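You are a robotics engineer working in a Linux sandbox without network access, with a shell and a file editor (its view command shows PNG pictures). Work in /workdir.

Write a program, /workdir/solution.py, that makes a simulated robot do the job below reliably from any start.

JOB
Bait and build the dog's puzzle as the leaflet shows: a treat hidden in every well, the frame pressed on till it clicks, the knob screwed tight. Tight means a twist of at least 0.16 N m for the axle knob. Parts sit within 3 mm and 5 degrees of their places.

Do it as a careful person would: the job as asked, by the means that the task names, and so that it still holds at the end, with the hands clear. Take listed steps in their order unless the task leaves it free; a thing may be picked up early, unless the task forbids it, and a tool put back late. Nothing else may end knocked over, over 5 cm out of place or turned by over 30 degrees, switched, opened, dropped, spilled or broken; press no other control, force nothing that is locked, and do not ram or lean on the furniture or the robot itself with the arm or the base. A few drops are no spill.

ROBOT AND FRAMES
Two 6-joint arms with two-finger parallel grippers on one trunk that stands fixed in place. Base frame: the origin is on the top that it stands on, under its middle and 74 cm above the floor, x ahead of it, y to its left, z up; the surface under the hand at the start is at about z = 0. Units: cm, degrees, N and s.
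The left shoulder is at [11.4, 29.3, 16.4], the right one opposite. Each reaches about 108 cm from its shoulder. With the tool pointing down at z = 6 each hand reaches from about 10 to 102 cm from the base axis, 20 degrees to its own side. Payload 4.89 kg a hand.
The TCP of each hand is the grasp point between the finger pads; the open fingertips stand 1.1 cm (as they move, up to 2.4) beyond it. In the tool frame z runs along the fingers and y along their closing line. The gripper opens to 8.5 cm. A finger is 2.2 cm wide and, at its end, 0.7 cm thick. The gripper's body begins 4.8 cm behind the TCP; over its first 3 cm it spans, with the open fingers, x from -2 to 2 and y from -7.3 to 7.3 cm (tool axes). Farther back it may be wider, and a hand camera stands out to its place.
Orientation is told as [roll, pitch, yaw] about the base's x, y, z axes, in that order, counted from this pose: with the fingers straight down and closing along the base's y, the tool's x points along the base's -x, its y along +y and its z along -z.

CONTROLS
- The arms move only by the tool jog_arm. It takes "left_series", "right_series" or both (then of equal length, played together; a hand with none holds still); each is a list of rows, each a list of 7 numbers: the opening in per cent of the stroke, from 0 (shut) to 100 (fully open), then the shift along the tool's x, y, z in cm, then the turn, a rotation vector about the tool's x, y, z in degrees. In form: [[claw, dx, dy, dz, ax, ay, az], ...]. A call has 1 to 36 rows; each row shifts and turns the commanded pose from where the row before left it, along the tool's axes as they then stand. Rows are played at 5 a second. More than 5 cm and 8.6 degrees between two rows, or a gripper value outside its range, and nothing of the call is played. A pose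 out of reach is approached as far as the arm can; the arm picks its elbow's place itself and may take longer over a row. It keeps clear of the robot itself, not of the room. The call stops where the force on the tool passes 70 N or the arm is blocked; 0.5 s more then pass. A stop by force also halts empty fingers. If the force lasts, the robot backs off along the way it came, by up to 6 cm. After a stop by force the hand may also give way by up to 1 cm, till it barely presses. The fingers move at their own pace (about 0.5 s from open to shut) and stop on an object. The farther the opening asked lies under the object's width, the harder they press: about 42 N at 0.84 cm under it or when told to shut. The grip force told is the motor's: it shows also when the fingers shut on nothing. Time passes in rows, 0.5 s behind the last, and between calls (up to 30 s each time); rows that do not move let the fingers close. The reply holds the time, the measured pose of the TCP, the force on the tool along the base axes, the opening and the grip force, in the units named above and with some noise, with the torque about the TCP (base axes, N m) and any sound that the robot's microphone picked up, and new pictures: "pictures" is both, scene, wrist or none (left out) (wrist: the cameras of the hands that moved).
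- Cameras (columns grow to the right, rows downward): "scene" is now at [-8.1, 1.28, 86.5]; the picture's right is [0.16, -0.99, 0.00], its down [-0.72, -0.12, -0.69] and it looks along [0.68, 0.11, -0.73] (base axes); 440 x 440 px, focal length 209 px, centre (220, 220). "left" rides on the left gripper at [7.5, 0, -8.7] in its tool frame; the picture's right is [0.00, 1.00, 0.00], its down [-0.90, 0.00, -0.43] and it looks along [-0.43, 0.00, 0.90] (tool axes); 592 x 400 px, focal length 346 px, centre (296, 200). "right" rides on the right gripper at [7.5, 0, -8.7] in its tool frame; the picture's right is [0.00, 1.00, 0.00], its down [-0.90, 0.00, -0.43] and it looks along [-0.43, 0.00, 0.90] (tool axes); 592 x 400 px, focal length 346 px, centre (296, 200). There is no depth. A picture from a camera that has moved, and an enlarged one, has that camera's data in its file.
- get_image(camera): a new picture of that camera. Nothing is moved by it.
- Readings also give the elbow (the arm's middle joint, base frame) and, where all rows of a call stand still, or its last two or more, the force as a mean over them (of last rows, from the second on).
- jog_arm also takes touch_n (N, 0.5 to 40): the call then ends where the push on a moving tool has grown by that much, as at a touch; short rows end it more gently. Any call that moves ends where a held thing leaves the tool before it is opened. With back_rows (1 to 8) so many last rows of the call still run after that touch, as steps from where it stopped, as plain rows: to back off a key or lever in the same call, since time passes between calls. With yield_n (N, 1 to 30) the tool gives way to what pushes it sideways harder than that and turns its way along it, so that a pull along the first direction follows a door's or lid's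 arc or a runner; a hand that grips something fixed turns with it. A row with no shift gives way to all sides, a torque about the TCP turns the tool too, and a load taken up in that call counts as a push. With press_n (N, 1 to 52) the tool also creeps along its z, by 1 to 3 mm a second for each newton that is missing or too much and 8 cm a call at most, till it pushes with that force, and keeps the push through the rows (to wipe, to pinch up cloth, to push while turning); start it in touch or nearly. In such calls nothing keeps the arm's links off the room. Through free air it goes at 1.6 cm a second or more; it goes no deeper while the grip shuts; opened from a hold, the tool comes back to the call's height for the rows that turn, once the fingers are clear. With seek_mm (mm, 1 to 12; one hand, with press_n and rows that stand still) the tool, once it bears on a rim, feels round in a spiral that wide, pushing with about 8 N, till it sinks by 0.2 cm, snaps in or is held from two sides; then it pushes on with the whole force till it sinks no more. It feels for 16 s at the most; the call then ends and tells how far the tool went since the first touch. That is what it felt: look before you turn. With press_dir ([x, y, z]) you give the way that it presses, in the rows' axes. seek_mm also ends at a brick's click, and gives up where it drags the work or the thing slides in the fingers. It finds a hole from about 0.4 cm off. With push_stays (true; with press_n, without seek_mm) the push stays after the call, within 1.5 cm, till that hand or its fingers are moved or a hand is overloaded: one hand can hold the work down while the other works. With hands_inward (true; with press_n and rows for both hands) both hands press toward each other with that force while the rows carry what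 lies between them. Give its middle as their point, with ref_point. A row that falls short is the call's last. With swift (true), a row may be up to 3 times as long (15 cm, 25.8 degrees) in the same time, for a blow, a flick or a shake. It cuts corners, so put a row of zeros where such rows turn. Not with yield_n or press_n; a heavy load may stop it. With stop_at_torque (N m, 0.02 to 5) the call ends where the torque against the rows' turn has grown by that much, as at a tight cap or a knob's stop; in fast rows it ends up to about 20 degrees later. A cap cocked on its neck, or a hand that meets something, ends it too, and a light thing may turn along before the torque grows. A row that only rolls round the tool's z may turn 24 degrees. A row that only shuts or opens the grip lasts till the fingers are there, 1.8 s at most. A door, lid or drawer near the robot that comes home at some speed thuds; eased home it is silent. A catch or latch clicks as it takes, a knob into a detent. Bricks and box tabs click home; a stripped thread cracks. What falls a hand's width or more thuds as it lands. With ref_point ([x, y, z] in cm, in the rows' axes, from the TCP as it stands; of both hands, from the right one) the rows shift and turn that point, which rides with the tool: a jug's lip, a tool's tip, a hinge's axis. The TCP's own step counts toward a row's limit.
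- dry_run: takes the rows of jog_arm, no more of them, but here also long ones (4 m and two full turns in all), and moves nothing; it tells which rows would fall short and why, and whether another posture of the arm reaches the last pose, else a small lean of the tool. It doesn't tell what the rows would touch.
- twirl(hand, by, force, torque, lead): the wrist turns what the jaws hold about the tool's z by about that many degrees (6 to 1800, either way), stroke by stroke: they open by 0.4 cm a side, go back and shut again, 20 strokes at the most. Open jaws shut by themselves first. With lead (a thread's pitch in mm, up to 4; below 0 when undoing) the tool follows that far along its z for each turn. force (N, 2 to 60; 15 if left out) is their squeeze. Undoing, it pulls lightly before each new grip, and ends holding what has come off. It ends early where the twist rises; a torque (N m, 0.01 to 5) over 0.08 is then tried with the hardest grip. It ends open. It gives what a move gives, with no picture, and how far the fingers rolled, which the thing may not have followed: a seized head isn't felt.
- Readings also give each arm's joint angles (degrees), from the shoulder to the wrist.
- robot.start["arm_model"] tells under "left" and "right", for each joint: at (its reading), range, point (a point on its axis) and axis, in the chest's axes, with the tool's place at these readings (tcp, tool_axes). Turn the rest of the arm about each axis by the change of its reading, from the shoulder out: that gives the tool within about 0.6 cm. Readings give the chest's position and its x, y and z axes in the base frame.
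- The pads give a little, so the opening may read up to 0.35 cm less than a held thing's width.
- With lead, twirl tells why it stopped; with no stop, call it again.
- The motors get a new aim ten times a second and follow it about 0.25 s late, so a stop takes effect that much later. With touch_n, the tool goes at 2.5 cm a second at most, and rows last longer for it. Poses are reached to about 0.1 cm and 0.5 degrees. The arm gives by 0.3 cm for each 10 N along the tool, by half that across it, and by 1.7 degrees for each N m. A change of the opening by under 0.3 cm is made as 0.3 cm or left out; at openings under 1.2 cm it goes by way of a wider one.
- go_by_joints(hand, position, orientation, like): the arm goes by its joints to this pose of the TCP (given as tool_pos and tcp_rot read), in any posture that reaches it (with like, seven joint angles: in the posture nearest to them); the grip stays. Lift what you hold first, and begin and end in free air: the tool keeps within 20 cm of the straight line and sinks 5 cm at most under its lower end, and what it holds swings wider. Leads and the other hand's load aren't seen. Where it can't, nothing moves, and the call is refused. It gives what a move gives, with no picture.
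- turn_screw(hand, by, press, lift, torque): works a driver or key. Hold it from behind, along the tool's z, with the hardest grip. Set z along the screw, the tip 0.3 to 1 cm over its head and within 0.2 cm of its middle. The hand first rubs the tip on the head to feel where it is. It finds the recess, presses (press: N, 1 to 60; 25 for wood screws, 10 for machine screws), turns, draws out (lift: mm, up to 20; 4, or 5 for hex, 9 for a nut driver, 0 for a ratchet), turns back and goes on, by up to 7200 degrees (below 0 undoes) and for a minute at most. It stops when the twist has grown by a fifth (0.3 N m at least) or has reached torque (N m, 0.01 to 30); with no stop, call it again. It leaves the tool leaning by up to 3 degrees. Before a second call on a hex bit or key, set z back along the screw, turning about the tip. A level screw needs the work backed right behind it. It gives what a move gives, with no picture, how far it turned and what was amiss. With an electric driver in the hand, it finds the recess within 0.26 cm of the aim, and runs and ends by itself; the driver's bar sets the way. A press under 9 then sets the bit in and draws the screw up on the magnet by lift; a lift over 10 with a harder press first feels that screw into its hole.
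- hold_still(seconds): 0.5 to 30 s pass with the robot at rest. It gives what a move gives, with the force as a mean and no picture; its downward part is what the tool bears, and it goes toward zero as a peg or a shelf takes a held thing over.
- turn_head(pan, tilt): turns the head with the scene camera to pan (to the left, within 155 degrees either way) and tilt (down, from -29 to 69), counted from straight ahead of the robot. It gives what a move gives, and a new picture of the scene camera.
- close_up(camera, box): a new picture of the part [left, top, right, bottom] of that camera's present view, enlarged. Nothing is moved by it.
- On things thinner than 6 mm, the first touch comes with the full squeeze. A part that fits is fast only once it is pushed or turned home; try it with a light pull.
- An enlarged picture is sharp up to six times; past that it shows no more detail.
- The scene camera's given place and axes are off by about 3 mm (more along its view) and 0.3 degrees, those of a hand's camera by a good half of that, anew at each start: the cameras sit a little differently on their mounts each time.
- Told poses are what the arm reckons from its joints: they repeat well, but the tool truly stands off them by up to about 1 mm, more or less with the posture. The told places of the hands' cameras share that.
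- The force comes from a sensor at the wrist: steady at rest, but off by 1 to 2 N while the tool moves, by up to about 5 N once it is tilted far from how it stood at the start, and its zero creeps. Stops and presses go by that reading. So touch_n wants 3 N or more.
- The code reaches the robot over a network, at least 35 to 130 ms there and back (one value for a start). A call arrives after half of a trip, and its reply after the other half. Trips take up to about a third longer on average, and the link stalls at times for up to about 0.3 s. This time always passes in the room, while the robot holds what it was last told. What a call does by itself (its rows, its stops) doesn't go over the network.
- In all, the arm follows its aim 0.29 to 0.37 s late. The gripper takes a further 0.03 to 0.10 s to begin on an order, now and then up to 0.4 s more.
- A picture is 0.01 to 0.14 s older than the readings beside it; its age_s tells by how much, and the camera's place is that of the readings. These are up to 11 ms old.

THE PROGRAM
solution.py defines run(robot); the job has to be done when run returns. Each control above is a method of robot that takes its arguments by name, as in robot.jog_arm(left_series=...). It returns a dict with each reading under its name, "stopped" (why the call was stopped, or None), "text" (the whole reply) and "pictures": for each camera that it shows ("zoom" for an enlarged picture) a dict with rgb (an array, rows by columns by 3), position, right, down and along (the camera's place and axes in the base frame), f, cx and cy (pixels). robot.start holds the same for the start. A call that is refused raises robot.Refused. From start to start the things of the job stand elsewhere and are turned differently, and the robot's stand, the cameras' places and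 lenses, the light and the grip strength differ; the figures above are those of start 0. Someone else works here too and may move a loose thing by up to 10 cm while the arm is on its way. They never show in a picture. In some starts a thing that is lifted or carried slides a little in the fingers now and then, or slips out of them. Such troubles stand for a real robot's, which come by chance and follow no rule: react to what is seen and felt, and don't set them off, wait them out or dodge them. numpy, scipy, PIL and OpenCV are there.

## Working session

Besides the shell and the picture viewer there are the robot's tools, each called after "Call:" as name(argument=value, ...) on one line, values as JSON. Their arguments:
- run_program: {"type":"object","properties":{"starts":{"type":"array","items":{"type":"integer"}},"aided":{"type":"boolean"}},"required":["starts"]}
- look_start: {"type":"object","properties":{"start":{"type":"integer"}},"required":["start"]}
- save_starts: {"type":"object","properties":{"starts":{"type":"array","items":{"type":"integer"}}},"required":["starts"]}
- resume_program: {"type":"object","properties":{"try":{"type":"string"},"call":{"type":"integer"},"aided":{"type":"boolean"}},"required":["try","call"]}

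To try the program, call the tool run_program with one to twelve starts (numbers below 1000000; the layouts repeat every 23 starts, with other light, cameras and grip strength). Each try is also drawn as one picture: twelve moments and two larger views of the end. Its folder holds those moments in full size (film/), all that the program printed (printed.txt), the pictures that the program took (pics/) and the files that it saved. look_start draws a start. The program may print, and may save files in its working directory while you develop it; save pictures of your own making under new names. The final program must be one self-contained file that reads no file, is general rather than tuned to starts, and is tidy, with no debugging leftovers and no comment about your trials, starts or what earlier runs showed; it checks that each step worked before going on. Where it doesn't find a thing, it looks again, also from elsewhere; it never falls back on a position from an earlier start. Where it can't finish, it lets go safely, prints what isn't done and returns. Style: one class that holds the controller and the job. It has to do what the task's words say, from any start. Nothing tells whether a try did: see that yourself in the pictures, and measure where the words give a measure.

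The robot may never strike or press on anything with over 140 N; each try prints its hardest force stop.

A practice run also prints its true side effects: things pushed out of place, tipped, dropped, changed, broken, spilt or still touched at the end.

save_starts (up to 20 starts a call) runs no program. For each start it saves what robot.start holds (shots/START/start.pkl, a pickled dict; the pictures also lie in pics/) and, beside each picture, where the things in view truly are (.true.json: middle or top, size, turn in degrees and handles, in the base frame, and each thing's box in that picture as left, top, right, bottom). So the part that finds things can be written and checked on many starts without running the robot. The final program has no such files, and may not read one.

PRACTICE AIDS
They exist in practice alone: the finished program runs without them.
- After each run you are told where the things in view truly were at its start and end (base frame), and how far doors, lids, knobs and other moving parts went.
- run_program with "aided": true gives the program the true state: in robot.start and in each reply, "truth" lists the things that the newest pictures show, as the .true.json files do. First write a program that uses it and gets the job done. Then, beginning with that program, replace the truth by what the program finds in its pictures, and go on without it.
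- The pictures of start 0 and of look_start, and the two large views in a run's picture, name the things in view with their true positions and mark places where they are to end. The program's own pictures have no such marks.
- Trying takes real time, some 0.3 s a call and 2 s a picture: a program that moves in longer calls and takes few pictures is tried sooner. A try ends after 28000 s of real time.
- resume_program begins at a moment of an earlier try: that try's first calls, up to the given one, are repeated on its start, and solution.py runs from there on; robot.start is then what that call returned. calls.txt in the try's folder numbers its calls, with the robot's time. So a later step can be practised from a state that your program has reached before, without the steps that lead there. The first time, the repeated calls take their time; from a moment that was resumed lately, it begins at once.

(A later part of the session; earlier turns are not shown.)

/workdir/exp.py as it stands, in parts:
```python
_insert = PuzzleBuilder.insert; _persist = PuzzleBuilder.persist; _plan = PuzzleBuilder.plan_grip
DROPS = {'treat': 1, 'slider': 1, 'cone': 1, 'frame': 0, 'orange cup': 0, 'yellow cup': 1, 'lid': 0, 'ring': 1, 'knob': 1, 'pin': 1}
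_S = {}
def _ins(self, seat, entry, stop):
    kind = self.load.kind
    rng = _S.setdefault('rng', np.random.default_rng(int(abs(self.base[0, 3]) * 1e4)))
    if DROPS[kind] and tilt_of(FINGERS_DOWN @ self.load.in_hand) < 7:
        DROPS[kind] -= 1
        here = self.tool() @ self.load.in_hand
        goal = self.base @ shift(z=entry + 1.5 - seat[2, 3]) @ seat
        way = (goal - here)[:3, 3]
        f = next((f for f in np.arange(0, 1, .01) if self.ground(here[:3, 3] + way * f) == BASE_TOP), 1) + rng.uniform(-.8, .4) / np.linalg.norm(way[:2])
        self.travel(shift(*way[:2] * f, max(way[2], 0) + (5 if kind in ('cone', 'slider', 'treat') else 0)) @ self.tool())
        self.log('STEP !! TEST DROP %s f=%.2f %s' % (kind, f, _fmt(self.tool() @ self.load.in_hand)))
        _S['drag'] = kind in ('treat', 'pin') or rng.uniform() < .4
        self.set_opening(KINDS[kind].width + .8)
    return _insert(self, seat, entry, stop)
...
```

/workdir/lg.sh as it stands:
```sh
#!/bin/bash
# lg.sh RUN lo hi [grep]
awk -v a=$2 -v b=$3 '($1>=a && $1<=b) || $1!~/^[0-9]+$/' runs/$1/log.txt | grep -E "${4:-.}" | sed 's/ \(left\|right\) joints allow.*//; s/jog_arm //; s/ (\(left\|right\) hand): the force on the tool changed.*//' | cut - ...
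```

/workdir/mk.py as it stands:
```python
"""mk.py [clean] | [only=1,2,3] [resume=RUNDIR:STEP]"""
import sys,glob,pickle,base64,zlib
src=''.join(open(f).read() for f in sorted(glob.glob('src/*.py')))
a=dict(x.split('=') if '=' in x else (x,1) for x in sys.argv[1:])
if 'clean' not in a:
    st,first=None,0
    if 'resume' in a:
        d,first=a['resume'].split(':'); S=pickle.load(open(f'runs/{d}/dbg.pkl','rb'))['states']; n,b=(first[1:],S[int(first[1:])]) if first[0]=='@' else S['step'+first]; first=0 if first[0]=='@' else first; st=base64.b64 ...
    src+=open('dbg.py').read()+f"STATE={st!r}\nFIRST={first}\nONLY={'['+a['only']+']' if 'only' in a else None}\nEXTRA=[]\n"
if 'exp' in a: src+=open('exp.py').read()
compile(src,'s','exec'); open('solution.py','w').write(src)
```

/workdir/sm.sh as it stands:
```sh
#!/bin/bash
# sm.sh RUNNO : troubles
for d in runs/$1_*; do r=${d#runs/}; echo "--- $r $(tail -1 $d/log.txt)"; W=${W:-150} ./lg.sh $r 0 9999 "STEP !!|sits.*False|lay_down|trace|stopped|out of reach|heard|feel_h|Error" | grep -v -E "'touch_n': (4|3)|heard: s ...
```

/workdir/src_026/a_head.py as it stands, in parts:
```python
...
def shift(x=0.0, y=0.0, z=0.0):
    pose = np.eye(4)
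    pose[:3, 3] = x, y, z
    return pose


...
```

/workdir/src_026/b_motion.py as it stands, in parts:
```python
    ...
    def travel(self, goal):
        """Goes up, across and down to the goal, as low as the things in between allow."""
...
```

Call:
run_program(starts=[126,200,201,202,203,204,205,206,207,208,210,212])

```text
start 126: the program ran to its end; ended at 1341 s after 956 calls; force stops 0; side effects: none; picture: runs/027_start126/film.png
truly, at the start (base frame, cm): swivel cup middle [43.6, -31.8, 1.7], turned -35.0 degrees; swivel cup middle [43.8, -17.5, 2.0], turned 90.0 degrees; swivel lid middle [43.8, -9.5, 1.5], turned 90.0 degrees; spacer ring middle [55.5, -18.0, 1.4], turned 90.0 degrees; lock pin middle [55.5, -10.5, 5.1], turned 90.0 degrees; puzzle slider middle [49.5, 37.0, 2.4], turned 90.0 degrees; puzzle slider middle [50.4, 44.6, 2.4], turned -45.0 degrees; hiding cone middle [38.4, 34.7, 3.3], turned 46.0 degrees; hiding cone middle [34.8, 44.0, 3.0], turned -14.0 degrees; hiding cone middle [41.1, 54.0, 3.3], turned 169.0 degrees; round dog treat middle [57.8, 33.0, 1.6], turned 90.0 degrees; round dog treat middle [57.5, 39.0, 1.6], turned 90.0 degrees; round dog treat middle [57.2, 45.0, 1.6], turned 90.0 degrees; round dog treat middle [48.8, 53.1, 1.6], turned 29.0 degrees; round dog treat middle [66.0, 57.2, 1.1], turned -125.0 degrees; round dog treat middle [59.0, 53.5, 1.6], turned 7.0 degrees
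truly, at the end (base frame, cm): swivel cup middle [48.5, 3.9, 4.2], turned 89.0 degrees; swivel cup middle [48.5, 4.0, 6.2], turned 89.0 degrees; swivel lid middle [48.5, 4.0, 7.7], turned 89.0 degrees; lock pin middle [48.2, 4.0, 6.3], turned 89.0 degrees; puzzle slider middle [54.9, 12.9, 4.6], turned 90.0 degrees; puzzle slider middle [44.9, 13.0, 4.6], turned -90.0 degrees; hiding cone middle [55.7, 21.1, 4.8], turned 17.0 degrees; hiding cone middle [49.9, 23.7, 4.8], turned 3.0 degrees; hiding cone middle [44.1, 21.2, 4.8], turned 109.0 degrees; round dog treat middle [51.4, 4.0, 6.4], turned 116.0 degrees; axle knob middle [44.7, 4.0, 10.2], turned 76.0 degrees; slider frame middle [49.9, 13.0, 4.4], turned 90.0 degrees; dog puzzle leaflet middle [23.5, 16.1, 13.3], turned 91.0 degrees; dog puzzle base middle [49.9, 13.0, 5.7], turned 90.0 degrees; baiting board middle [53.0, 13.0, 1.6], turned 90.0 degrees

start 200: the program ran to its end; ended at 1354 s after 916 calls; force stops 0; side effects: none; picture: runs/027_start200/film.png
truly, at the start (base frame, cm): swivel cup middle [44.5, -27.4, 2.0], turned -15.0 degrees; swivel cup middle [43.8, -17.5, 2.0], turned 90.0 degrees; swivel lid middle [43.8, -9.5, 1.5], turned 90.0 degrees; spacer ring middle [54.2, -31.6, 0.4], turned -35.0 degrees; lock pin middle [55.5, -10.5, 5.1], turned 90.0 degrees; puzzle slider middle [49.5, 37.0, 2.4], turned 90.0 degrees; puzzle slider middle [49.5, 46.5, 2.4], turned 90.0 degrees; hiding cone middle [33.1, 40.9, 2.3], turned 33.0 degrees; hiding cone middle [40.6, 41.1, 3.3], turned -6.0 degrees; hiding cone middle [41.0, 50.4, 3.3], turned 90.0 degrees; round dog treat middle [68.0, 33.4, 1.6], turned -81.0 degrees; round dog treat middle [57.5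, 39.0, 1.6], turned 90.0 degrees; round dog treat middle [46.2, 52.7, 1.6], turned -171.0 degrees; round dog treat middle [58.1, 53.6, 1.6], turned -148.0 degrees; round dog treat middle [50.1, 31.2, 1.6], turned 10.0 degrees; round dog treat middle [63.8, 39.3, 1.6], turned 90.0 degrees
truly, at the end (base frame, cm): swivel cup middle [48.5, 3.9, 4.2], turned 89.0 degrees; swivel cup middle [48.5, 3.9, 6.2], turned 89.0 degrees; swivel lid middle [48.5, 4.0, 7.7], turned 90.0 degrees; spacer ring middle [44.8, 4.0, 8.6], turned 56.0 degrees; lock pin middle [48.2, 4.0, 6.3], turned 75.0 degrees; puzzle slider middle [44.9, 12.9, 4.6], turned 90.0 degrees; puzzle slider middle [55.0, 12.9, 4.6], turned 90.0 degrees; hiding cone middle [50.0, 23.8, 4.8], turned 4.0 degrees; hiding cone middle [55.7, 21.2, 4.8], turned -36.0 degrees; hiding cone middle [44.2, 21.1, 4.8], turned 45.0 degrees; round dog treat middle [51.5, 4.0, 6.4], turned 123.0 degrees; axle knob middle [44.8, 4.0, 10.2], turned 27.0 degrees; slider frame middle [50.0, 13.0, 4.4], turned 90.0 degrees; dog puzzle leaflet middle [18.5, 11.9, 13.3], turned 88.0 degrees; dog puzzle base middle [50.0, 13.0, 5.7], turned 90.0 degrees; baiting board middle [53.0, 13.0, 1.6], turned 90.0 degrees

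start 201: the program ran to its end; ended at 1478 s after 1003 calls; force stops 0; side effects: none; picture: runs/027_start201/film.png
truly, at the start (base frame, cm): swivel cup middle [39.2, -46.2, 1.8], turned -152.0 degrees; swivel cup middle [45.8, -34.4, 2.0], turned 72.0 degrees; swivel lid middle [43.8, -24.5, 1.5], turned 90.0 degrees; spacer ring middle [55.5, -33.0, 1.4], turned 90.0 degrees; lock pin middle [55.5, -25.5, 5.1], turned 90.0 degrees; puzzle slider middle [49.5, 22.0, 2.4], turned 90.0 degrees; puzzle slider middle [49.5, 31.5, 2.4], turned 90.0 degrees; hiding cone middle [41.0, 19.0, 3.3], turned 90.0 degrees; hiding cone middle [41.0, 27.2, 3.3], turned 90.0 degrees; hiding cone middle [37.9, 36.4, 3.3], turned -176.0 degrees; round dog treat middle [57.8, 18.0, 1.6], turned 90.0 degrees; round dog treat middle [49.2, 39.1, 1.6], turned -45.0 degrees; round dog treat middle [57.8, 36.0, 1.6], turned 90.0 degrees; round dog treat middle [61.3, 41.7, 1.2], turned 77.0 degrees; round dog treat middle [63.8, 24.3, 1.6], turned 90.0 degrees; round dog treat middle [64.4, 30.3, 1.6], turned 90.0 degrees
truly, at the end (base frame, cm): swivel cup middle [48.6, -11.1, 4.2], turned 89.0 degrees; swivel cup middle [48.6, -11.1, 6.2], turned 89.0 degrees; swivel lid middle [48.6, -11.1, 7.7], turned 89.0 degrees; spacer ring middle [44.8, -11.0, 8.6], turned 118.0 degrees; lock pin middle [48.2, -11.1, 6.3], turned 90.0 degrees; puzzle slider middle [45.0, -2.0, 4.6], turned -90.0 degrees; puzzle slider middle [54.9, -2.0, 4.6], turned 90.0 degrees; hiding cone middle [55.8, 6.3, 4.8], turned 75.0 degrees; hiding cone middle [50.0, 8.8, 4.8], turned 60.0 degrees; hiding cone middle [44.2, 6.1, 4.8], turned 139.0 degrees; round dog treat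 middle [51.6, -11.1, 6.4], turned -57.0 degrees; axle knob middle [44.8, -11.0, 10.2], turned -127.0 degrees; slider frame middle [50.0, -2.0, 4.4], turned -90.0 degrees; dog puzzle leaflet middle [18.2, 2.2, 13.3], turned 82.0 degrees

start 202: the program ran to its end; ended at 1339 s after 956 calls; force stops 0; side effects: none; picture: runs/027_start202/film.png
truly, at the start (base frame, cm): swivel cup middle [39.7, -47.2, 1.5], turned -93.0 degrees; swivel cup middle [43.8, -32.5, 2.0], turned 90.0 degrees; swivel lid middle [43.8, -24.5, 1.5], turned 90.0 degrees; spacer ring middle [55.5, -33.0, 1.4], turned 90.0 degrees; lock pin middle [55.5, -25.5, 5.1], turned 90.0 degrees; puzzle slider middle [51.0, 23.1, 2.4], turned 88.0 degrees; puzzle slider middle [49.7, 38.3, 2.4], turned -136.0 degrees; hiding cone middle [38.2, 18.5, 3.3], turned -38.0 degrees; hiding cone middle [41.0, 27.2, 3.3], turned 90.0 degrees; hiding cone middle [41.5, 38.3, 3.3], turned 43.0 degrees; round dog treat middle [57.8, 18.0, 1.6], turned 90.0 degrees; round dog treat middle [57.5, 24.0, 1.6], turned 90.0 degrees; round dog treat middle [57.2, 30.0, 1.6], turned 90.0 degrees; round dog treat middle [51.5, 28.6, 1.6], turned -128.0 degrees; round dog treat middle [53.4, 17.5, 1.6], turned 105.0 degrees; round dog treat middle [35.1, 25.0, 1.1], turned 34.0 degrees
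truly, at the end (base frame, cm): swivel cup middle [48.5, -11.1, 4.2], turned 89.0 degrees; swivel cup middle [48.5, -11.1, 6.2], turned 89.0 degrees; swivel lid middle [48.5, -11.1, 7.7], turned 89.0 degrees; spacer ring middle [44.7, -11.1, 8.6], turned 90.0 degrees; lock pin middle [48.1, -11.1, 6.3], turned 105.0 degrees; puzzle slider middle [44.9, -2.1, 4.6], turned 90.0 degrees; puzzle slider middle [54.9, -2.1, 4.6], turned -90.0 degrees; hiding cone middle [55.8, 6.2, 4.8], turned -53.0 degrees; hiding cone middle [50.0, 8.7, 4.8], turned 60.0 degrees; hiding cone middle [44.2, 6.1, 4.8], turned -1.0 degrees; round dog treat middle [51.4, -11.1, 6.4], turned 44.0 degrees; axle knob middle [44.7, -11.0, 10.2], turned -22.0 degrees; slider frame middle [49.9, -2.1, 4.4], turned -90.0 degrees; dog puzzle leaflet middle [20.6, 2.7, 13.3], turned 89.0 degrees

start 203: the program ran to its end; ended at 1437 s after 1009 calls; force stops 0; side effects: none; picture: runs/027_start203/film.png
truly, at the start (base frame, cm): swivel cup middle [37.9, -46.0, 1.9], turned -178.0 degrees; swivel cup middle [43.8, -32.5, 2.0], turned 90.0 degrees; swivel lid middle [46.8, -25.2, 1.5], turned -97.0 degrees; spacer ring middle [55.6, -45.6, 1.1], turned 162.0 degrees; lock pin middle [55.5, -25.5, 5.1], turned 90.0 degrees; puzzle slider middle [49.5, 22.0, 2.4], turned 90.0 degrees; puzzle slider middle [48.0, 29.2, 2.4], turned -14.0 degrees; hiding cone middle [41.8, 21.2, 3.3], turned -69.0 degrees; hiding cone middle [39.3, 29.2, 3.3], turned -28.0 degrees; hiding cone middle [40.9, 38.2, 3.3], turned -107.0 degrees; round dog treat middle [50.7, 15.9, 1.6], turned 52.0 degrees; round dog treat middle [57.5, 24.0, 1.6], turned 90.0 degrees; round dog treat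 middle [57.2, 30.0, 1.6], turned 90.0 degrees; round dog treat middle [55.1, 38.8, 1.6], turned -178.0 degrees; round dog treat middle [70.9, -2.5, 1.1], turned -118.0 degrees; round dog treat middle [63.8, 24.3, 1.6], turned 90.0 degrees
truly, at the end (base frame, cm): swivel cup middle [48.4, -11.0, 4.2], turned 89.0 degrees; swivel cup middle [48.4, -10.9, 6.2], turned 90.0 degrees; swivel lid middle [48.4, -10.9, 7.7], turned 90.0 degrees; spacer ring middle [44.6, -10.9, 8.6], turned -111.0 degrees; lock pin middle [48.1, -11.0, 6.3], turned 91.0 degrees; puzzle slider middle [44.9, -2.0, 4.6], turned 90.0 degrees; puzzle slider middle [54.9, -2.0, 4.6], turned -90.0 degrees; hiding cone middle [55.7, 6.1, 4.8], turned -84.0 degrees; hiding cone middle [50.0, 8.8, 4.8], turned -59.0 degrees; hiding cone middle [44.1, 6.2, 4.8], turned -152.0 degrees; round dog treat middle [51.4, -10.9, 6.4], turned 38.0 degrees; axle knob middle [44.6, -11.0, 10.2], turned 37.0 degrees; slider frame middle [49.9, -2.0, 4.4], turned -90.0 degrees; dog puzzle leaflet middle [20.9, 0.0, 13.3], turned 85.0 degrees

start 204: the program ran to its end; ended at 1337 s after 959 calls; force stops 0; side effects: none; picture: runs/027_start204/film.png
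truly, at the start (base frame, cm): swivel cup middle [43.8, -25.5, 2.0], turned 90.0 degrees; swivel cup middle [43.8, -17.5, 2.0], turned 90.0 degrees; swivel lid middle [32.3, -18.8, 0.5], turned 160.0 degrees; spacer ring middle [55.5, -18.0, 1.4], turned 90.0 degrees; lock pin middle [55.5, -10.5, 5.1], turned 90.0 degrees; puzzle slider middle [50.5, 36.7, 2.4], turned 98.0 degrees; puzzle slider middle [49.5, 46.5, 2.4], turned 90.0 degrees; hiding cone middle [31.6, 38.5, 2.3], turned -19.0 degrees; hiding cone middle [50.4, 53.6, 3.3], turned 143.0 degrees; hiding cone middle [40.2, 40.8, 3.3], turned -44.0 degrees; round dog treat middle [56.4, 55.8, 1.6], turned 23.0 degrees; round dog treat middle [39.6, 52.7, 1.6], turned 103.0 degrees; round dog treat middle [36.9, 47.7, 1.6], turned 11.0 degrees; round dog treat middle [67.8, 33.8, 1.6], turned 141.0 degrees; round dog treat middle [63.8, 39.3, 1.6], turned 90.0 degrees; axle knob middle [53.9, -28.1, 2.1], turned -160.0 degrees
truly, at the end (base frame, cm): swivel cup middle [48.5, 4.0, 4.2], turned 89.0 degrees; swivel cup middle [48.5, 4.0, 6.2], turned 89.0 degrees; swivel lid middle [48.5, 4.0, 7.7], turned 89.0 degrees; lock pin middle [48.2, 4.0, 6.3], turned 90.0 degrees; puzzle slider middle [45.0, 13.0, 4.6], turned 90.0 degrees; puzzle slider middle [54.9, 13.0, 4.6], turned 90.0 degrees; hiding cone middle [50.0, 23.8, 4.8], turned -50.0 degrees; hiding cone middle [44.2, 21.2, 4.8], turned 106.0 degrees; hiding cone middle [55.7, 21.2, 4.8], turned -74.0 degrees; round dog treat middle [51.4, 4.0, 6.4], turned -179.0 degrees; axle knob middle [44.7, 4.0, 10.2], turned 112.0 degrees; slider frame middle [49.9, 13.0, 4.4], turned 90.0 degrees; dog puzzle leaflet middle [19.1, 10.1, 13.3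], turned 88.0 degrees; dog puzzle base middle [49.9, 13.0, 5.7], turned 90.0 degrees; baiting board middle [53.0, 13.0, 1.6], turned 90.0 degrees

start 205: the program ran to its end; ended at 1458 s after 1040 calls; force stops 0; side effects: none; picture: runs/027_start205/film.png
truly, at the start (base frame, cm): swivel cup middle [45.9, -35.6, 1.9], turned -11.0 degrees; swivel cup middle [60.8, -37.4, 1.0], turned 87.0 degrees; swivel lid middle [43.8, -14.5, 1.5], turned 90.0 degrees; spacer ring middle [36.8, -28.1, 1.4], turned -108.0 degrees; lock pin middle [55.5, -15.5, 5.1], turned 90.0 degrees; puzzle slider middle [34.3, 35.6, 2.0], turned 98.0 degrees; puzzle slider middle [49.5, 41.5, 2.4], turned 90.0 degrees; hiding cone middle [41.0, 29.0, 3.3], turned 90.0 degrees; hiding cone middle [49.0, 32.2, 3.3], turned 52.0 degrees; round dog treat middle [68.3, 8.1, 1.6], turned 82.0 degrees; round dog treat middle [57.8, 46.0, 1.6], turned 90.0 degrees; round dog treat middle [57.9, 28.7, 1.6], turned 64.0 degrees; round dog treat middle [63.8, 34.3, 1.6], turned 90.0 degrees; round dog treat middle [64.4, 40.3, 1.6], turned 90.0 degrees; round dog treat middle [66.5, 49.2, 1.6], turned -85.0 degrees; axle knob middle [51.9, -24.8, 2.1], turned 84.0 degrees
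truly, at the end (base frame, cm): swivel cup middle [48.4, -1.0, 4.2], turned 90.0 degrees; swivel cup middle [48.4, -1.0, 6.2], turned 90.0 degrees; swivel lid middle [48.4, -1.0, 7.7], turned 89.0 degrees; spacer ring middle [44.7, -1.0, 8.6], turned -112.0 degrees; lock pin middle [48.2, -1.0, 6.3], turned 75.0 degrees; puzzle slider middle [54.9, 8.0, 4.6], turned 90.0 degrees; puzzle slider middle [44.9, 8.0, 4.6], turned 90.0 degrees; hiding cone middle [55.7, 16.2, 4.8], turned 75.0 degrees; hiding cone middle [50.0, 18.7, 4.8], turned 37.0 degrees; hiding cone middle [44.2, 16.2, 4.8], turned 124.0 degrees; round dog treat middle [51.4, -1.1, 6.4], turned -133.0 degrees; axle knob middle [44.7, -1.0, 10.2], turned 31.0 degrees; slider frame middle [49.9, 8.0, 4.4], turned 90.0 degrees; dog puzzle leaflet middle [22.6, 0.1, 13.3], turned 84.0 degrees; dog puzzle base middle [49.9, 8.0, 5.7], turned 90.0 degrees

start 206: the program ran to its end; ended at 1349 s after 948 calls; force stops 0; side effects: none; picture: runs/027_start206/film.png
truly, at the start (base frame, cm): swivel cup middle [43.8, -30.5, 2.0], turned 90.0 degrees; swivel cup middle [43.8, -22.5, 2.0], turned 90.0 degrees; swivel lid middle [41.5, -16.3, 1.5], turned 90.0 degrees; spacer ring middle [57.4, -37.3, 0.4], turned 6.0 degrees; lock pin middle [55.5, -15.5, 5.1], turned 90.0 degrees; puzzle slider middle [42.6, 46.6, 2.4], turned -104.0 degrees; puzzle slider middle [50.5, 38.5, 2.4], turned -67.0 degrees; hiding cone middle [33.1, 33.2, 2.3], turned -22.0 degrees; hiding cone middle [41.0, 37.2, 3.3], turned 90.0 degrees; hiding cone middle [33.5, 47.1, 2.7], turned -99.0 degrees; round dog treat middle [65.1, 27.4, 1.6], turned 84.0 degrees; round dog treat middle [51.2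, 31.9, 1.6], turned 106.0 degrees; round dog treat middle [57.2, 40.0, 1.6], turned 90.0 degrees; round dog treat middle [59.9, 48.7, 1.6], turned 12.0 degrees; round dog treat middle [70.6, 28.2, 1.2], turned -87.0 degrees; round dog treat middle [52.6, 49.3, 1.6], turned 1.0 degrees
truly, at the end (base frame, cm): swivel cup middle [48.6, -1.1, 4.2], turned 89.0 degrees; swivel cup middle [48.6, -1.1, 6.2], turned 90.0 degrees; swivel lid middle [48.6, -1.1, 7.7], turned 90.0 degrees; spacer ring middle [44.8, -1.0, 8.6], turned 80.0 degrees; lock pin middle [48.2, -1.1, 6.3], turned 75.0 degrees; puzzle slider middle [55.0, 7.9, 4.6], turned -90.0 degrees; puzzle slider middle [45.0, 7.9, 4.6], turned -90.0 degrees; hiding cone middle [55.7, 16.1, 4.8], turned -51.0 degrees; hiding cone middle [50.1, 18.7, 4.8], turned 61.0 degrees; hiding cone middle [44.2, 16.1, 4.8], turned -118.0 degrees; round dog treat middle [51.6, -1.1, 6.4], turned -154.0 degrees; axle knob middle [44.8, -1.1, 10.2], turned 18.0 degrees; slider frame middle [50.0, 7.9, 4.4], turned 90.0 degrees; dog puzzle leaflet middle [19.1, 0.2, 13.3], turned 96.0 degrees; dog puzzle base middle [50.0, 7.9, 5.7], turned 90.0 degrees

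start 207: the program ran to its end; ended at 1460 s after 1026 calls; force stops 0; side effects: none; picture: runs/027_start207/film.png
truly, at the start (base frame, cm): swivel cup middle [43.8, -30.5, 2.0], turned 90.0 degrees; swivel cup middle [43.8, -22.5, 2.0], turned 90.0 degrees; swivel lid middle [40.9, -16.1, 1.5], turned -87.0 degrees; spacer ring middle [60.1, -35.6, 1.1], turned -61.0 degrees; lock pin middle [55.5, -15.5, 5.1], turned 90.0 degrees; puzzle slider middle [50.4, 34.8, 2.4], turned -125.0 degrees; puzzle slider middle [49.5, 41.5, 2.4], turned 90.0 degrees; hiding cone middle [38.4, 29.0, 3.3], turned -175.0 degrees; hiding cone middle [42.2, 35.8, 3.3], turned 124.0 degrees; hiding cone middle [37.5, 49.3, 3.3], turned 175.0 degrees; round dog treat middle [57.8, 28.0, 1.6], turned 90.0 degrees; round dog treat middle [34.3, 34.2, 0.6], turned 103.0 degrees; round dog treat middle [59.6, 48.0, 1.6], turned 103.0 degrees; round dog treat middle [52.4, 49.1, 1.6], turned -140.0 degrees; round dog treat middle [70.9, 41.3, 1.1], turned 7.0 degrees; round dog treat middle [63.8, 34.3, 1.6], turned 90.0 degrees
truly, at the end (base frame, cm): swivel cup middle [48.4, -1.1, 4.2], turned 89.0 degrees; swivel cup middle [48.4, -1.1, 6.2], turned 89.0 degrees; swivel lid middle [48.4, -1.1, 7.7], turned 89.0 degrees; spacer ring middle [44.7, -1.0, 8.6], turned 21.0 degrees; lock pin middle [48.1, -1.1, 6.3], turned 90.0 degrees; puzzle slider middle [44.9, 7.9, 4.6], turned -90.0 degrees; puzzle slider middle [54.8, 8.0, 4.6], turned 90.0 degrees; hiding cone middle [55.7, 16.2, 4.8], turned 170.0 degrees; hiding cone middle [50.0, 18.7, 4.8], turned 88.0 degrees; hiding cone middle [44.3, 16.1, 4.8], turned 114.0 degrees; round dog treat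 middle [51.3, -1.1, 6.4], turned -11.0 degrees; axle knob middle [44.7, -1.0, 10.2], turned 8.0 degrees; slider frame middle [49.9, 7.9, 4.4], turned 90.0 degrees; dog puzzle leaflet middle [22.3, 2.4, 13.3], turned 90.0 degrees; dog puzzle base middle [49.9, 7.9, 5.7], turned 90.0 degrees

start 208: the program ran to its end; ended at 1628 s after 1153 calls; force stops 0; side effects: none; picture: runs/027_start208/film.png
truly, at the start (base frame, cm): swivel cup middle [42.1, -35.1, 2.0], turned -104.0 degrees; swivel cup middle [43.8, -27.5, 2.0], turned 90.0 degrees; swivel lid middle [45.7, -18.5, 1.5], turned 66.0 degrees; spacer ring middle [46.3, -42.1, 0.4], turned 106.0 degrees; lock pin middle [55.5, -20.5, 5.1], turned 90.0 degrees; puzzle slider middle [49.7, 28.6, 2.4], turned -151.0 degrees; puzzle slider middle [36.8, 28.3, 2.4], turned 37.0 degrees; hiding cone middle [34.9, 8.9, 3.0], turned 95.0 degrees; hiding cone middle [37.6, 35.9, 3.3], turned -58.0 degrees; hiding cone middle [43.0, 43.8, 3.3], turned -169.0 degrees; round dog treat middle [49.2, 47.2, 1.3], turned 180.0 degrees; round dog treat middle [57.5, 29.0, 1.6], turned 90.0 degrees; round dog treat middle [57.2, 35.0, 1.6], turned 90.0 degrees; round dog treat middle [35.1, 43.8, 1.1], turned 113.0 degrees; round dog treat middle [58.4, 46.5, 1.3], turned 173.0 degrees; round dog treat middle [63.8, 29.3, 1.6], turned 90.0 degrees
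truly, at the end (base frame, cm): swivel cup middle [48.4, -6.0, 4.2], turned 89.0 degrees; swivel cup middle [48.4, -6.0, 6.2], turned 89.0 degrees; swivel lid middle [48.4, -6.0, 7.7], turned 89.0 degrees; spacer ring middle [44.7, -5.9, 8.6], turned -179.0 degrees; lock pin middle [48.1, -6.0, 6.3], turned 105.0 degrees; puzzle slider middle [44.9, 3.0, 4.6], turned -91.0 degrees; puzzle slider middle [54.9, 3.0, 4.6], turned 89.0 degrees; hiding cone middle [55.8, 11.2, 4.8], turned 98.0 degrees; hiding cone middle [50.0, 13.8, 4.8], turned -88.0 degrees; hiding cone middle [44.1, 11.3, 4.8], turned 136.0 degrees; round dog treat middle [51.4, -6.0, 6.4], turned -115.0 degrees; axle knob middle [44.7, -6.0, 10.2], turned 81.0 degrees; slider frame middle [49.9, 3.0, 4.4], turned 90.0 degrees; dog puzzle leaflet middle [17.8, 10.1, 13.3], turned 89.0 degrees

start 210: the program ran to its end; ended at 1444 s after 978 calls; force stops 0; side effects: none; picture: runs/027_start210/film.png
truly, at the start (base frame, cm): swivel cup middle [46.8, -37.6, 1.5], turned 110.0 degrees; swivel cup middle [42.1, -22.3, 2.0], turned 105.0 degrees; swivel lid middle [43.8, -14.5, 1.5], turned 90.0 degrees; spacer ring middle [62.0, -34.4, 1.4], turned 87.0 degrees; lock pin middle [55.5, -15.5, 5.1], turned 90.0 degrees; puzzle slider middle [34.5, 34.9, 2.0], turned -175.0 degrees; puzzle slider middle [51.2, 47.6, 2.4], turned 81.0 degrees; hiding cone middle [34.7, 21.3, 2.9], turned 72.0 degrees; hiding cone middle [41.0, 37.2, 3.3], turned 90.0 degrees; hiding cone middle [42.5, 43.6, 3.3], turned -24.0 degrees; round dog treat middle [48.3, 29.8, 1.6], turned -86.0 degrees; round dog treat middle [51.5, 36.3, 1.6], turned 79.0 degrees; round dog treat middle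 [49.3, 41.9, 1.6], turned 117.0 degrees; round dog treat middle [57.8, 46.0, 1.6], turned 90.0 degrees; round dog treat middle [69.9, 29.4, 1.6], turned 4.0 degrees; round dog treat middle [63.8, 34.3, 1.6], turned 90.0 degrees
truly, at the end (base frame, cm): swivel cup middle [48.4, -1.0, 4.2], turned 89.0 degrees; swivel cup middle [48.4, -1.0, 6.2], turned 89.0 degrees; swivel lid middle [48.4, -1.0, 7.7], turned 89.0 degrees; spacer ring middle [44.7, -1.0, 8.6], turned 85.0 degrees; lock pin middle [48.1, -1.0, 6.3], turned 89.0 degrees; puzzle slider middle [44.9, 8.0, 4.6], turned 89.0 degrees; puzzle slider middle [54.9, 8.0, 4.6], turned 89.0 degrees; hiding cone middle [55.7, 16.2, 4.8], turned 56.0 degrees; hiding cone middle [50.0, 18.8, 4.8], turned 60.0 degrees; hiding cone middle [44.1, 16.2, 4.8], turned -69.0 degrees; round dog treat middle [51.4, -0.9, 6.4], turned -31.0 degrees; axle knob middle [44.7, -1.0, 10.2], turned 135.0 degrees; slider frame middle [49.9, 8.0, 4.4], turned 90.0 degrees; dog puzzle leaflet middle [20.1, 4.5, 13.3], turned 88.0 degrees; dog puzzle base middle [49.9, 8.0, 5.7], turned 90.0 degrees

start 212: the program ran to its end; ended at 1428 s after 1035 calls; force stops 0; side effects: none; picture: runs/027_start212/film.png
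truly, at the start (base frame, cm): swivel cup middle [47.3, -32.7, 2.0], turned -140.0 degrees; swivel cup middle [43.8, -22.5, 2.0], turned 90.0 degrees; swivel lid middle [39.7, -15.3, 1.5], turned 80.0 degrees; spacer ring middle [60.1, -35.6, 1.1], turned 17.0 degrees; lock pin middle [55.5, -15.5, 5.1], turned 90.0 degrees; puzzle slider middle [51.1, 36.7, 2.4], turned -12.0 degrees; puzzle slider middle [49.0, 46.7, 2.4], turned -40.0 degrees; hiding cone middle [43.4, 31.4, 3.3], turned -124.0 degrees; hiding cone middle [39.1, 47.4, 3.3], turned -74.0 degrees; hiding cone middle [33.6, 35.3, 2.8], turned -161.0 degrees; round dog treat middle [60.4, 28.3, 1.6], turned -29.0 degrees; round dog treat middle [56.4, 48.6, 1.6], turned -128.0 degrees; round dog treat middle [57.2, 40.0, 1.6], turned 90.0 degrees; round dog treat middle [61.6, 48.5, 1.6], turned 156.0 degrees; round dog treat middle [51.8, 29.1, 1.6], turned -100.0 degrees; round dog treat middle [63.8, 34.3, 1.6], turned 90.0 degrees
truly, at the end (base frame, cm): swivel cup middle [48.4, -1.0, 4.2], turned 90.0 degrees; swivel cup middle [48.4, -1.0, 6.2], turned 90.0 degrees; swivel lid middle [48.4, -1.0, 7.7], turned 90.0 degrees; spacer ring middle [44.6, -1.0, 8.6], turned 112.0 degrees; lock pin middle [48.1, -1.0, 6.3], turned 74.0 degrees; puzzle slider middle [44.9, 8.0, 4.6], turned -90.0 degrees; puzzle slider middle [54.9, 8.0, 4.6], turned -91.0 degrees; hiding cone middle [55.7, 16.2, 4.8], turned -139.0 degrees; hiding cone middle [44.1, 16.2, 4.8], turned -118.0 degrees; hiding cone middle [50.0, 18.8, 4.8], turned 167.0 degrees; round dog treat middle [51.4, -0.9, 6.4], turned -178.0 degrees; axle knob middle [44.7, -1.0, 10.2], turned -159.0 degrees; slider frame middle [49.9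, 8.0, 4.4], turned 90.0 degrees; dog puzzle leaflet middle [19.3, 0.0, 13.3], turned 89.0 degrees; dog puzzle base middle [49.9, 8.0, 5.7], turned 90.0 degrees
```

```bash
cd /workdir; cat runs/027_*/printed.txt | head; W=150 ./sm.sh 027 | grep -v "held thing left\|twirl\|the held t" ; for d in runs/027_*; do echo -n "${d#runs/}: "; grep -E "inspect\((orange|yellow|lid)" $d/log.txt | sed -E 's/.*-> \(([a-z]).* y(-?[0-9.]+) t.*/\1\2/' | tr '\n' ' '; echo -n " snaps $(grep -c 'heard: snap' $d/log.txt) thuds $(grep -c 'thud' $d/log.txt) tight $(grep -c 'torque asked' $d/log.txt)"; echo; done
```

```text
--- 027_start126  956 1341.3 END
 363  429.9  * {'touch_n': 6, 'yield_n': 2} pos[55.16, 13.04, 7.39] F[0.1, 2.0, -0.8] w1.61 g35.4 stopped i
 409  490.6  * {} pos[50.11, 12.89, 7.27] F[0.4, 0.5, 0.1] w3.89 g0.1 stopped in row 5 (right hand): the held
 474  561.9 STEP !! Setback('the cone is askew in the fingers')
 480  571.0 lay_down() -> None 
 862 1039.0  * {'touch_n': 6, 'yield_n': 2} pos[44.89, 3.97, 12.59] F[1.1, 1.1, -0.4] w3.13 g36.5 stopped in
 876 1238.2  feel_height(<44.92 3.95 11.25 y0.1 t0.1>) -> 0.10 
--- 027_start200  916 1353.6 END
 419  529.9  * {} pos[49.98, 12.96, 7.31] F[0.6, 0.3, -0.3] w4.01 g0.1 stopped in row 5 (right hand): the he
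 837 1248.1  feel_height(<44.83 3.95 11.20 y0.3 t0.0>) -> 0.18 
--- 027_start201 1003 1478.0 END
 140  196.9 STEP !! Setback('the treat is askew in the fingers')
 147  211.9 lay_down() -> None  cpu1.9
 436  556.4  * {} pos[49.97, -2.05, 7.64] F[-0.2, 0.1, 0.5] w3.93 g0.0 stopped in row 5 (right hand): the held
 756  970.0  * {} pos[42.47, -24.53, 6.41] F[0.2, 0.5, -0.3] w3.04 g0.0 stopped in row 4 (right hand): the
 757  972.4 STEP !! Setback('the lid has slipped from the fingers')
 771  983.3 sits(lid <-1.70 -8.96 4.00 y0.0 t0.0>) -> False 
 791 1001.0  trace((lid <43.43 -24.50 3.99 y0.0 t0.3> 1.00)) -> (lid <43.29 -24.52 1.02 y0.0 t0.0> 0.84)  cpu16.7
 923 1373.0  feel_height(<44.89 -11.02 11.22 y0.4 t0.0>) -> 0.10 
--- 027_start202  956 1338.8 END
 125  168.2 STEP !! Setback("the treat isn't where it was")
 264  314.0 STEP !! Setback('the treat is askew in the fingers')
 271  324.7 lay_down() -> None 
 876 1238.4  feel_height(<44.81 -10.99 11.23 y0.3 t0.1>) -> 0.15 
--- 027_start203 1009 1436.6 END
 138  193.6 STEP !! Setback('the treat is askew in the fingers')
 145  211.0 lay_down() -> None 
 444  550.8  * {} pos[49.99, -1.86, 7.64] F[-0.2, -0.1, -0.2] w3.92 g0.1 stopped in row 5 (right hand): the he
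 581  704.9 STEP !! Setback('the orange cup is askew in the fingers')
 587  714.7 lay_down() -> None 
 831 1025.2 STEP !! Setback('the ring is askew in the fingers')
 837 1035.8 lay_down() -> None 
 864 1063.6  * {'touch_n': 6, 'yield_n': 2} pos[44.73, -10.92, 11.4] F[-1.2, 0.4, 0.2] w2.6 g46.1 stopped in 
 865 1066.8  * {'touch_n': 6, 'yield_n': 2} pos[44.71, -10.92, 11.37] F[-1.3, 0.4, -0.2] w2.6 g45.6 stopped i
 929 1337.4  feel_height(<44.76 -10.91 11.22 y0.2 t0.0>) -> 0.16 
 975 1389.5  * {'touch_n': 6, 'yield_n': 2} pos[48.13, -10.93, 13.58] F[0.0, 0.4, 0.8] w1.76 g36.6 stopped 
--- 027_start204  959 1336.9 END
 413  494.3  * {} pos[50.05, 12.98, 7.12] F[-0.2, -0.6, 0.3] w3.96 g0.4 stopped in row 3 (right hand): the hel
 731  870.3 STEP !! Setback('the lid is askew in the fingers')
 737  879.1 lay_down() -> None 
 812  962.5  * {'touch_n': 6, 'yield_n': 2} pos[44.92, 4.08, 11.36] F[0.1, -0.4, 0.1] w2.69 g35.9 stopped in 
 879 1236.8  feel_height(<44.83 4.05 11.23 y0.1 t0.0>) -> 0.14 
--- 027_start205 1040 1457.8 END
 329  406.4 STEP !! Setback('the slider is askew in the fingers')
 335  416.1 lay_down() -> None 
 442  549.5  * {} pos[50.14, 8.08, 7.58] F[0.3, -0.3, -0.1] w3.93 g0.0 stopped in row 5 (right hand): the held 
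 570  665.2 STEP !! Setback('the cone is askew in the fingers')
 576  674.7 lay_down() -> None 
 821  994.2  * {} pos[42.47, -14.49, 14.34] F[0.1, -0.3, -0.3] w3.04 g0.1 stopped in row 2 (right hand): the h
 822  996.5 STEP !! Setback('the lid has slipped from the fingers')
 836 1008.0 sits(lid <-1.70 -8.96 4.00 y0.0 t0.0>) -> False 
 856 1026.3  trace((lid <43.49 -14.46 11.92 y-0.0 t0.4> 1.00)) -> (lid <42.31 -14.39 0.97 y-0.6 t0.0> 0.77)  cpu17.8
 972 1375.2  feel_height(<44.78 -0.96 11.23 y-0.0 t0.0>) -> 0.15 
--- 027_start206  948 1348.5 END
  85  133.8 STEP !! Setback("the treat isn't where it was")
 527  640.4 STEP !! Setback('the cone is askew in the fingers')
 533  648.9 lay_down() -> None 
 869 1247.4  feel_height(<44.90 -1.05 11.23 y0.3 t0.1>) -> 0.14 
--- 027_start207 1026 1459.9 END
 423  521.8  * {} pos[49.95, 7.94, 7.23] F[-0.8, 0.2, -0.3] w3.92 g0.0 stopped in row 5 (right hand): the held
 653  791.1  * {'touch_n': 6, 'yield_n': 2} pos[47.0, -1.03, 11.05] F[-0.7, -0.2, -0.2] w3.96 g36.9 stopped i
 654  794.6  * {'touch_n': 6, 'yield_n': 2} pos[46.93, -0.99, 10.54] F[-0.8, 0.1, -0.2] w3.96 g36.5 stopped in
 655  796.2  * {'touch_n': 6, 'yield_n': 2} pos[46.92, -0.99, 10.51] F[-0.6, -0.2, 0.7] w3.96 g36.8 stopped 
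 658  800.6 STEP !! Setback('the yellow cup is askew in the fingers')
 665  813.4 lay_down() -> None 
 773  947.2  * {} pos[44.35, -9.82, 14.39] F[-0.5, -0.5, 0.2] w3.04 g0.0 heard: thud / stopped in row 10 (rig
 774  950.9 STEP !! Setback('the lid has slipped from the fingers')
 788  961.4 sits(lid <-1.70 -8.96 4.00 y0.0 t0.0>) -> False 
 808  978.8  trace((lid <44.10 -10.75 11.95 y-102.8 t0.3> 1.00)) -> (lid <43.85 -11.22 1.01 y-117.9 t0.0> 0.86)  cpu18.2
 864 1067.4 STEP !! Setback('the ring is askew in the fingers')
 870 1078.6 lay_down() -> None 
 946 1359.7  feel_height(<44.77 -1.01 11.20 y0.2 t0.0>) -> 0.10 
--- 027_start208 1153 1627.5 END
 254  322.0 STEP !! Setback('the treat is askew in the fingers')
 261  332.7 lay_down() -> None 
 333  422.7 STEP !! Setback('the treat is askew in the fingers')
 339  434.3 lay_down() -> None 
 459  572.0 STEP !! Setback("the frame isn't where it was")
 483  598.1 STEP !! Setback('the frame is askew in the fingers')
 490  607.2 lay_down() -> None 
 525  655.8  * {} pos[50.02, 3.0, 7.13] F[-0.6, 0.9, 1.5] w3.96 g0.2 stopped in row 3 (right hand): the held 
 556  692.4 STEP !! Setback('the cone is askew in the fingers')
 562  701.7 lay_down() -> None 
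 695  846.9  * {'touch_n': 6, 'yield_n': 2} pos[47.37, -6.0, 10.54] F[-2.1, 0.2, 0.0] w4.08 g44.8 stopped in 
 696  851.1  * {'touch_n': 6, 'yield_n': 2} pos[47.36, -5.99, 10.5] F[-1.9, 0.5, 0.2] w4.08 g44.8 stopped in
 699  855.7 STEP !! Setback('the orange cup is askew in the fingers')
 706  873.2 lay_down() -> None 
 782  977.2 STEP !! Setback('the treat is askew in the fingers')
 788  988.6 lay_down() -> None 
1024 1271.7 STEP !! Setback('the knob is askew in the fingers')
1030 1282.5 lay_down() -> None 
1073 1525.7  feel_height(<44.82 -6.02 11.22 y0.1 t0.0>) -> 0.17 
--- 027_start210  978 1444.1 END
 334  424.4 STEP !! Setback('the slider is askew in the fingers')
 341  435.8 lay_down() -> None 
 478  617.8 STEP !! Setback('the cone is askew in the fingers')
 484  626.8 lay_down() -> None 
 898 1337.3  feel_height(<44.82 -1.00 11.23 y0.0 t0.1>) -> 0.15 
--- 027_start212 1035 1427.7 END
 257  328.7 STEP !! Setback('the treat is askew in the fingers')
 263  337.5 lay_down() -> None 
 452  564.6  * {} pos[50.01, 8.08, 7.14] F[0.0, 0.1, 3.8] w3.67 g0.0 stopped in row 3 (right hand): the held 
 546  641.2 STEP !! Setback('the cone is askew in the fingers')
 552  649.8 lay_down() -> None 
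 872 1049.5 STEP !! Setback('the ring is askew in the fingers')
 878 1060.7 lay_down() -> None 
 901 1083.1  * {'touch_n': 6, 'yield_n': 2} pos[44.86, -0.97, 11.46] F[-0.4, -0.6, 0.7] w2.59 g42.1 stopped in 
 902 1086.2  * {'touch_n': 6, 'yield_n': 2} pos[44.85, -0.98, 11.45] F[-0.6, -0.8, 0.8] w2.59 g42.3 stopped in
 966 1345.0  feel_height(<44.78 -1.01 11.21 y-0.0 t0.1>) -> 0.17 
027_start126: o-0.3 y-0.0 l-0.7  snaps 1 thuds 0 tight 1
027_start200: o-0.3 y-0.0 l-0.5  snaps 1 thuds 0 tight 1
027_start201: o0.1 y-0.1 l0.2 l-0.3 l0.8  snaps 1 thuds 0 tight 1
027_start202: o0.2 y0.1 l-0.8  snaps 1 thuds 0 tight 1
027_start203: o0.0 y-0.9 l-0.1  snaps 1 thuds 0 tight 1
027_start204: o-0.1 y-0.5 l-0.6  snaps 1 thuds 0 tight 1
027_start205: o-0.0 y0.4 l0.8 l1.0 l0.7  snaps 1 thuds 0 tight 1
027_start206: o-0.2 y0.2 l1.5  snaps 1 thuds 0 tight 1
027_start207: o-0.4 y-0.0 l0.3 l0.6 l-0.2  snaps 1 thuds 1 tight 1
027_start208: o-0.6 y-0.8 l-0.0  snaps 1 thuds 0 tight 1
027_start210: o-0.2 y-0.5 l0.6  snaps 1 thuds 0 tight 1
027_start212: o-0.5 y-0.5 l-0.5  snaps 1 thuds 0 tight 1
```

View /workdir/runs/027_start126/film.png

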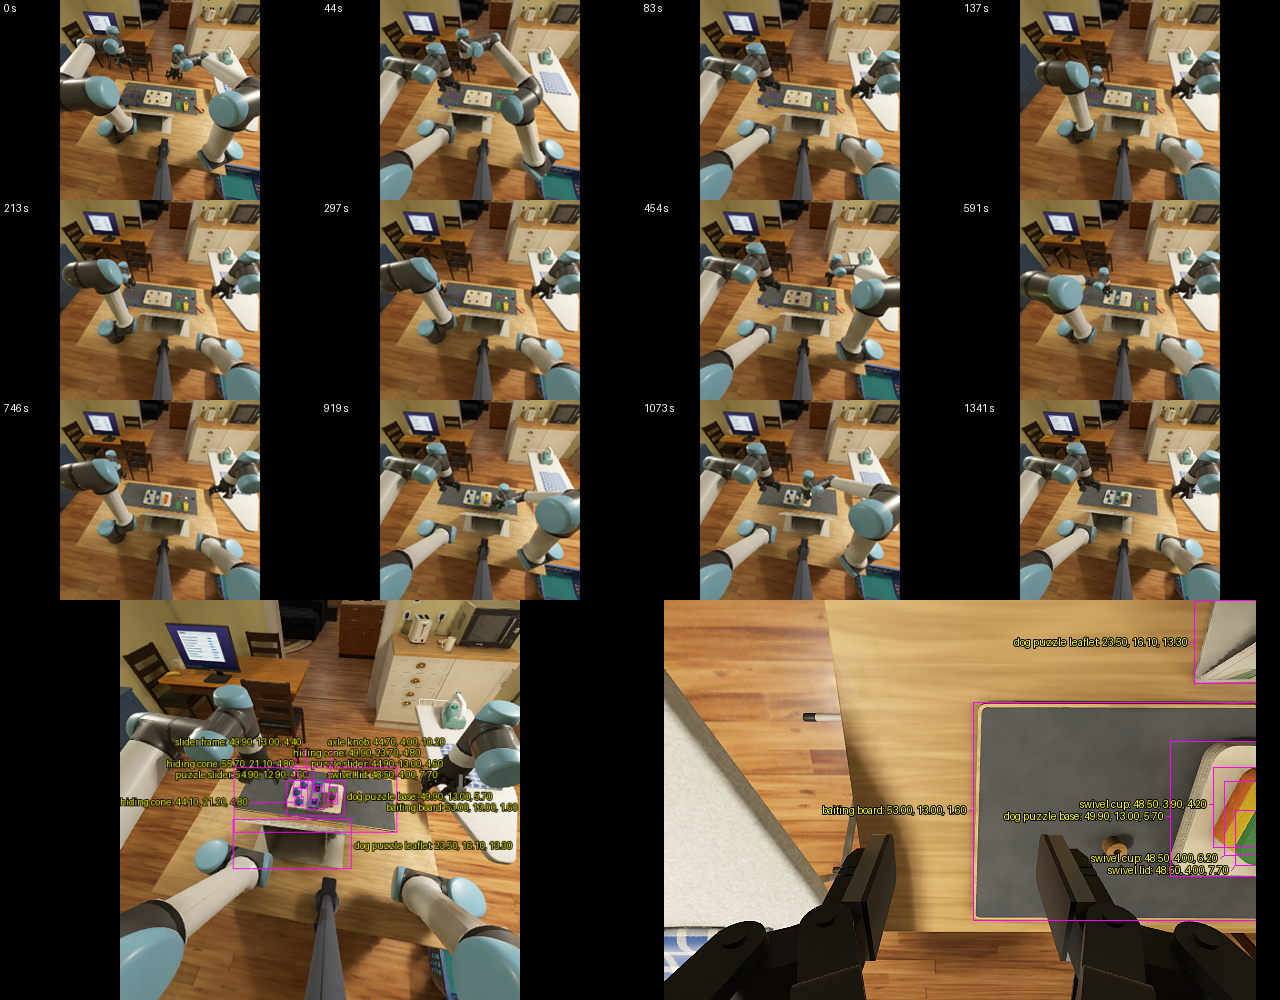

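```bash
cd /workdir && python3 - <<'E'
s=open('exp.py').read()
s=s.replace("        self.travel(shift(*way[:2] * f,","        if rng.uniform() < .5: f = rng.uniform(0.2, 1)\n        self.travel(shift(*way[:2] * f,")
s=s.replace("(5 if kind in ('cone', 'slider', 'treat') else 0)","(2 if kind in ('cone', 'slider', 'treat') else 0)")
s=s.replace("kind in ('treat', 'pin') or rng.uniform() < .4","rng.uniform() < .25")
s=s.replace("'frame': 0, 'orange cup': 0, 'yellow cup': 1, 'lid': 0","'frame': 1, 'orange cup': 0, 'yellow cup': 1, 'lid': 1")
open('exp.py','w').write(s)
E
python3 mk.py exp only=0,6,7,8,9,12,14,15,16,17,18,19,20,21
```

```text
(no output)
```

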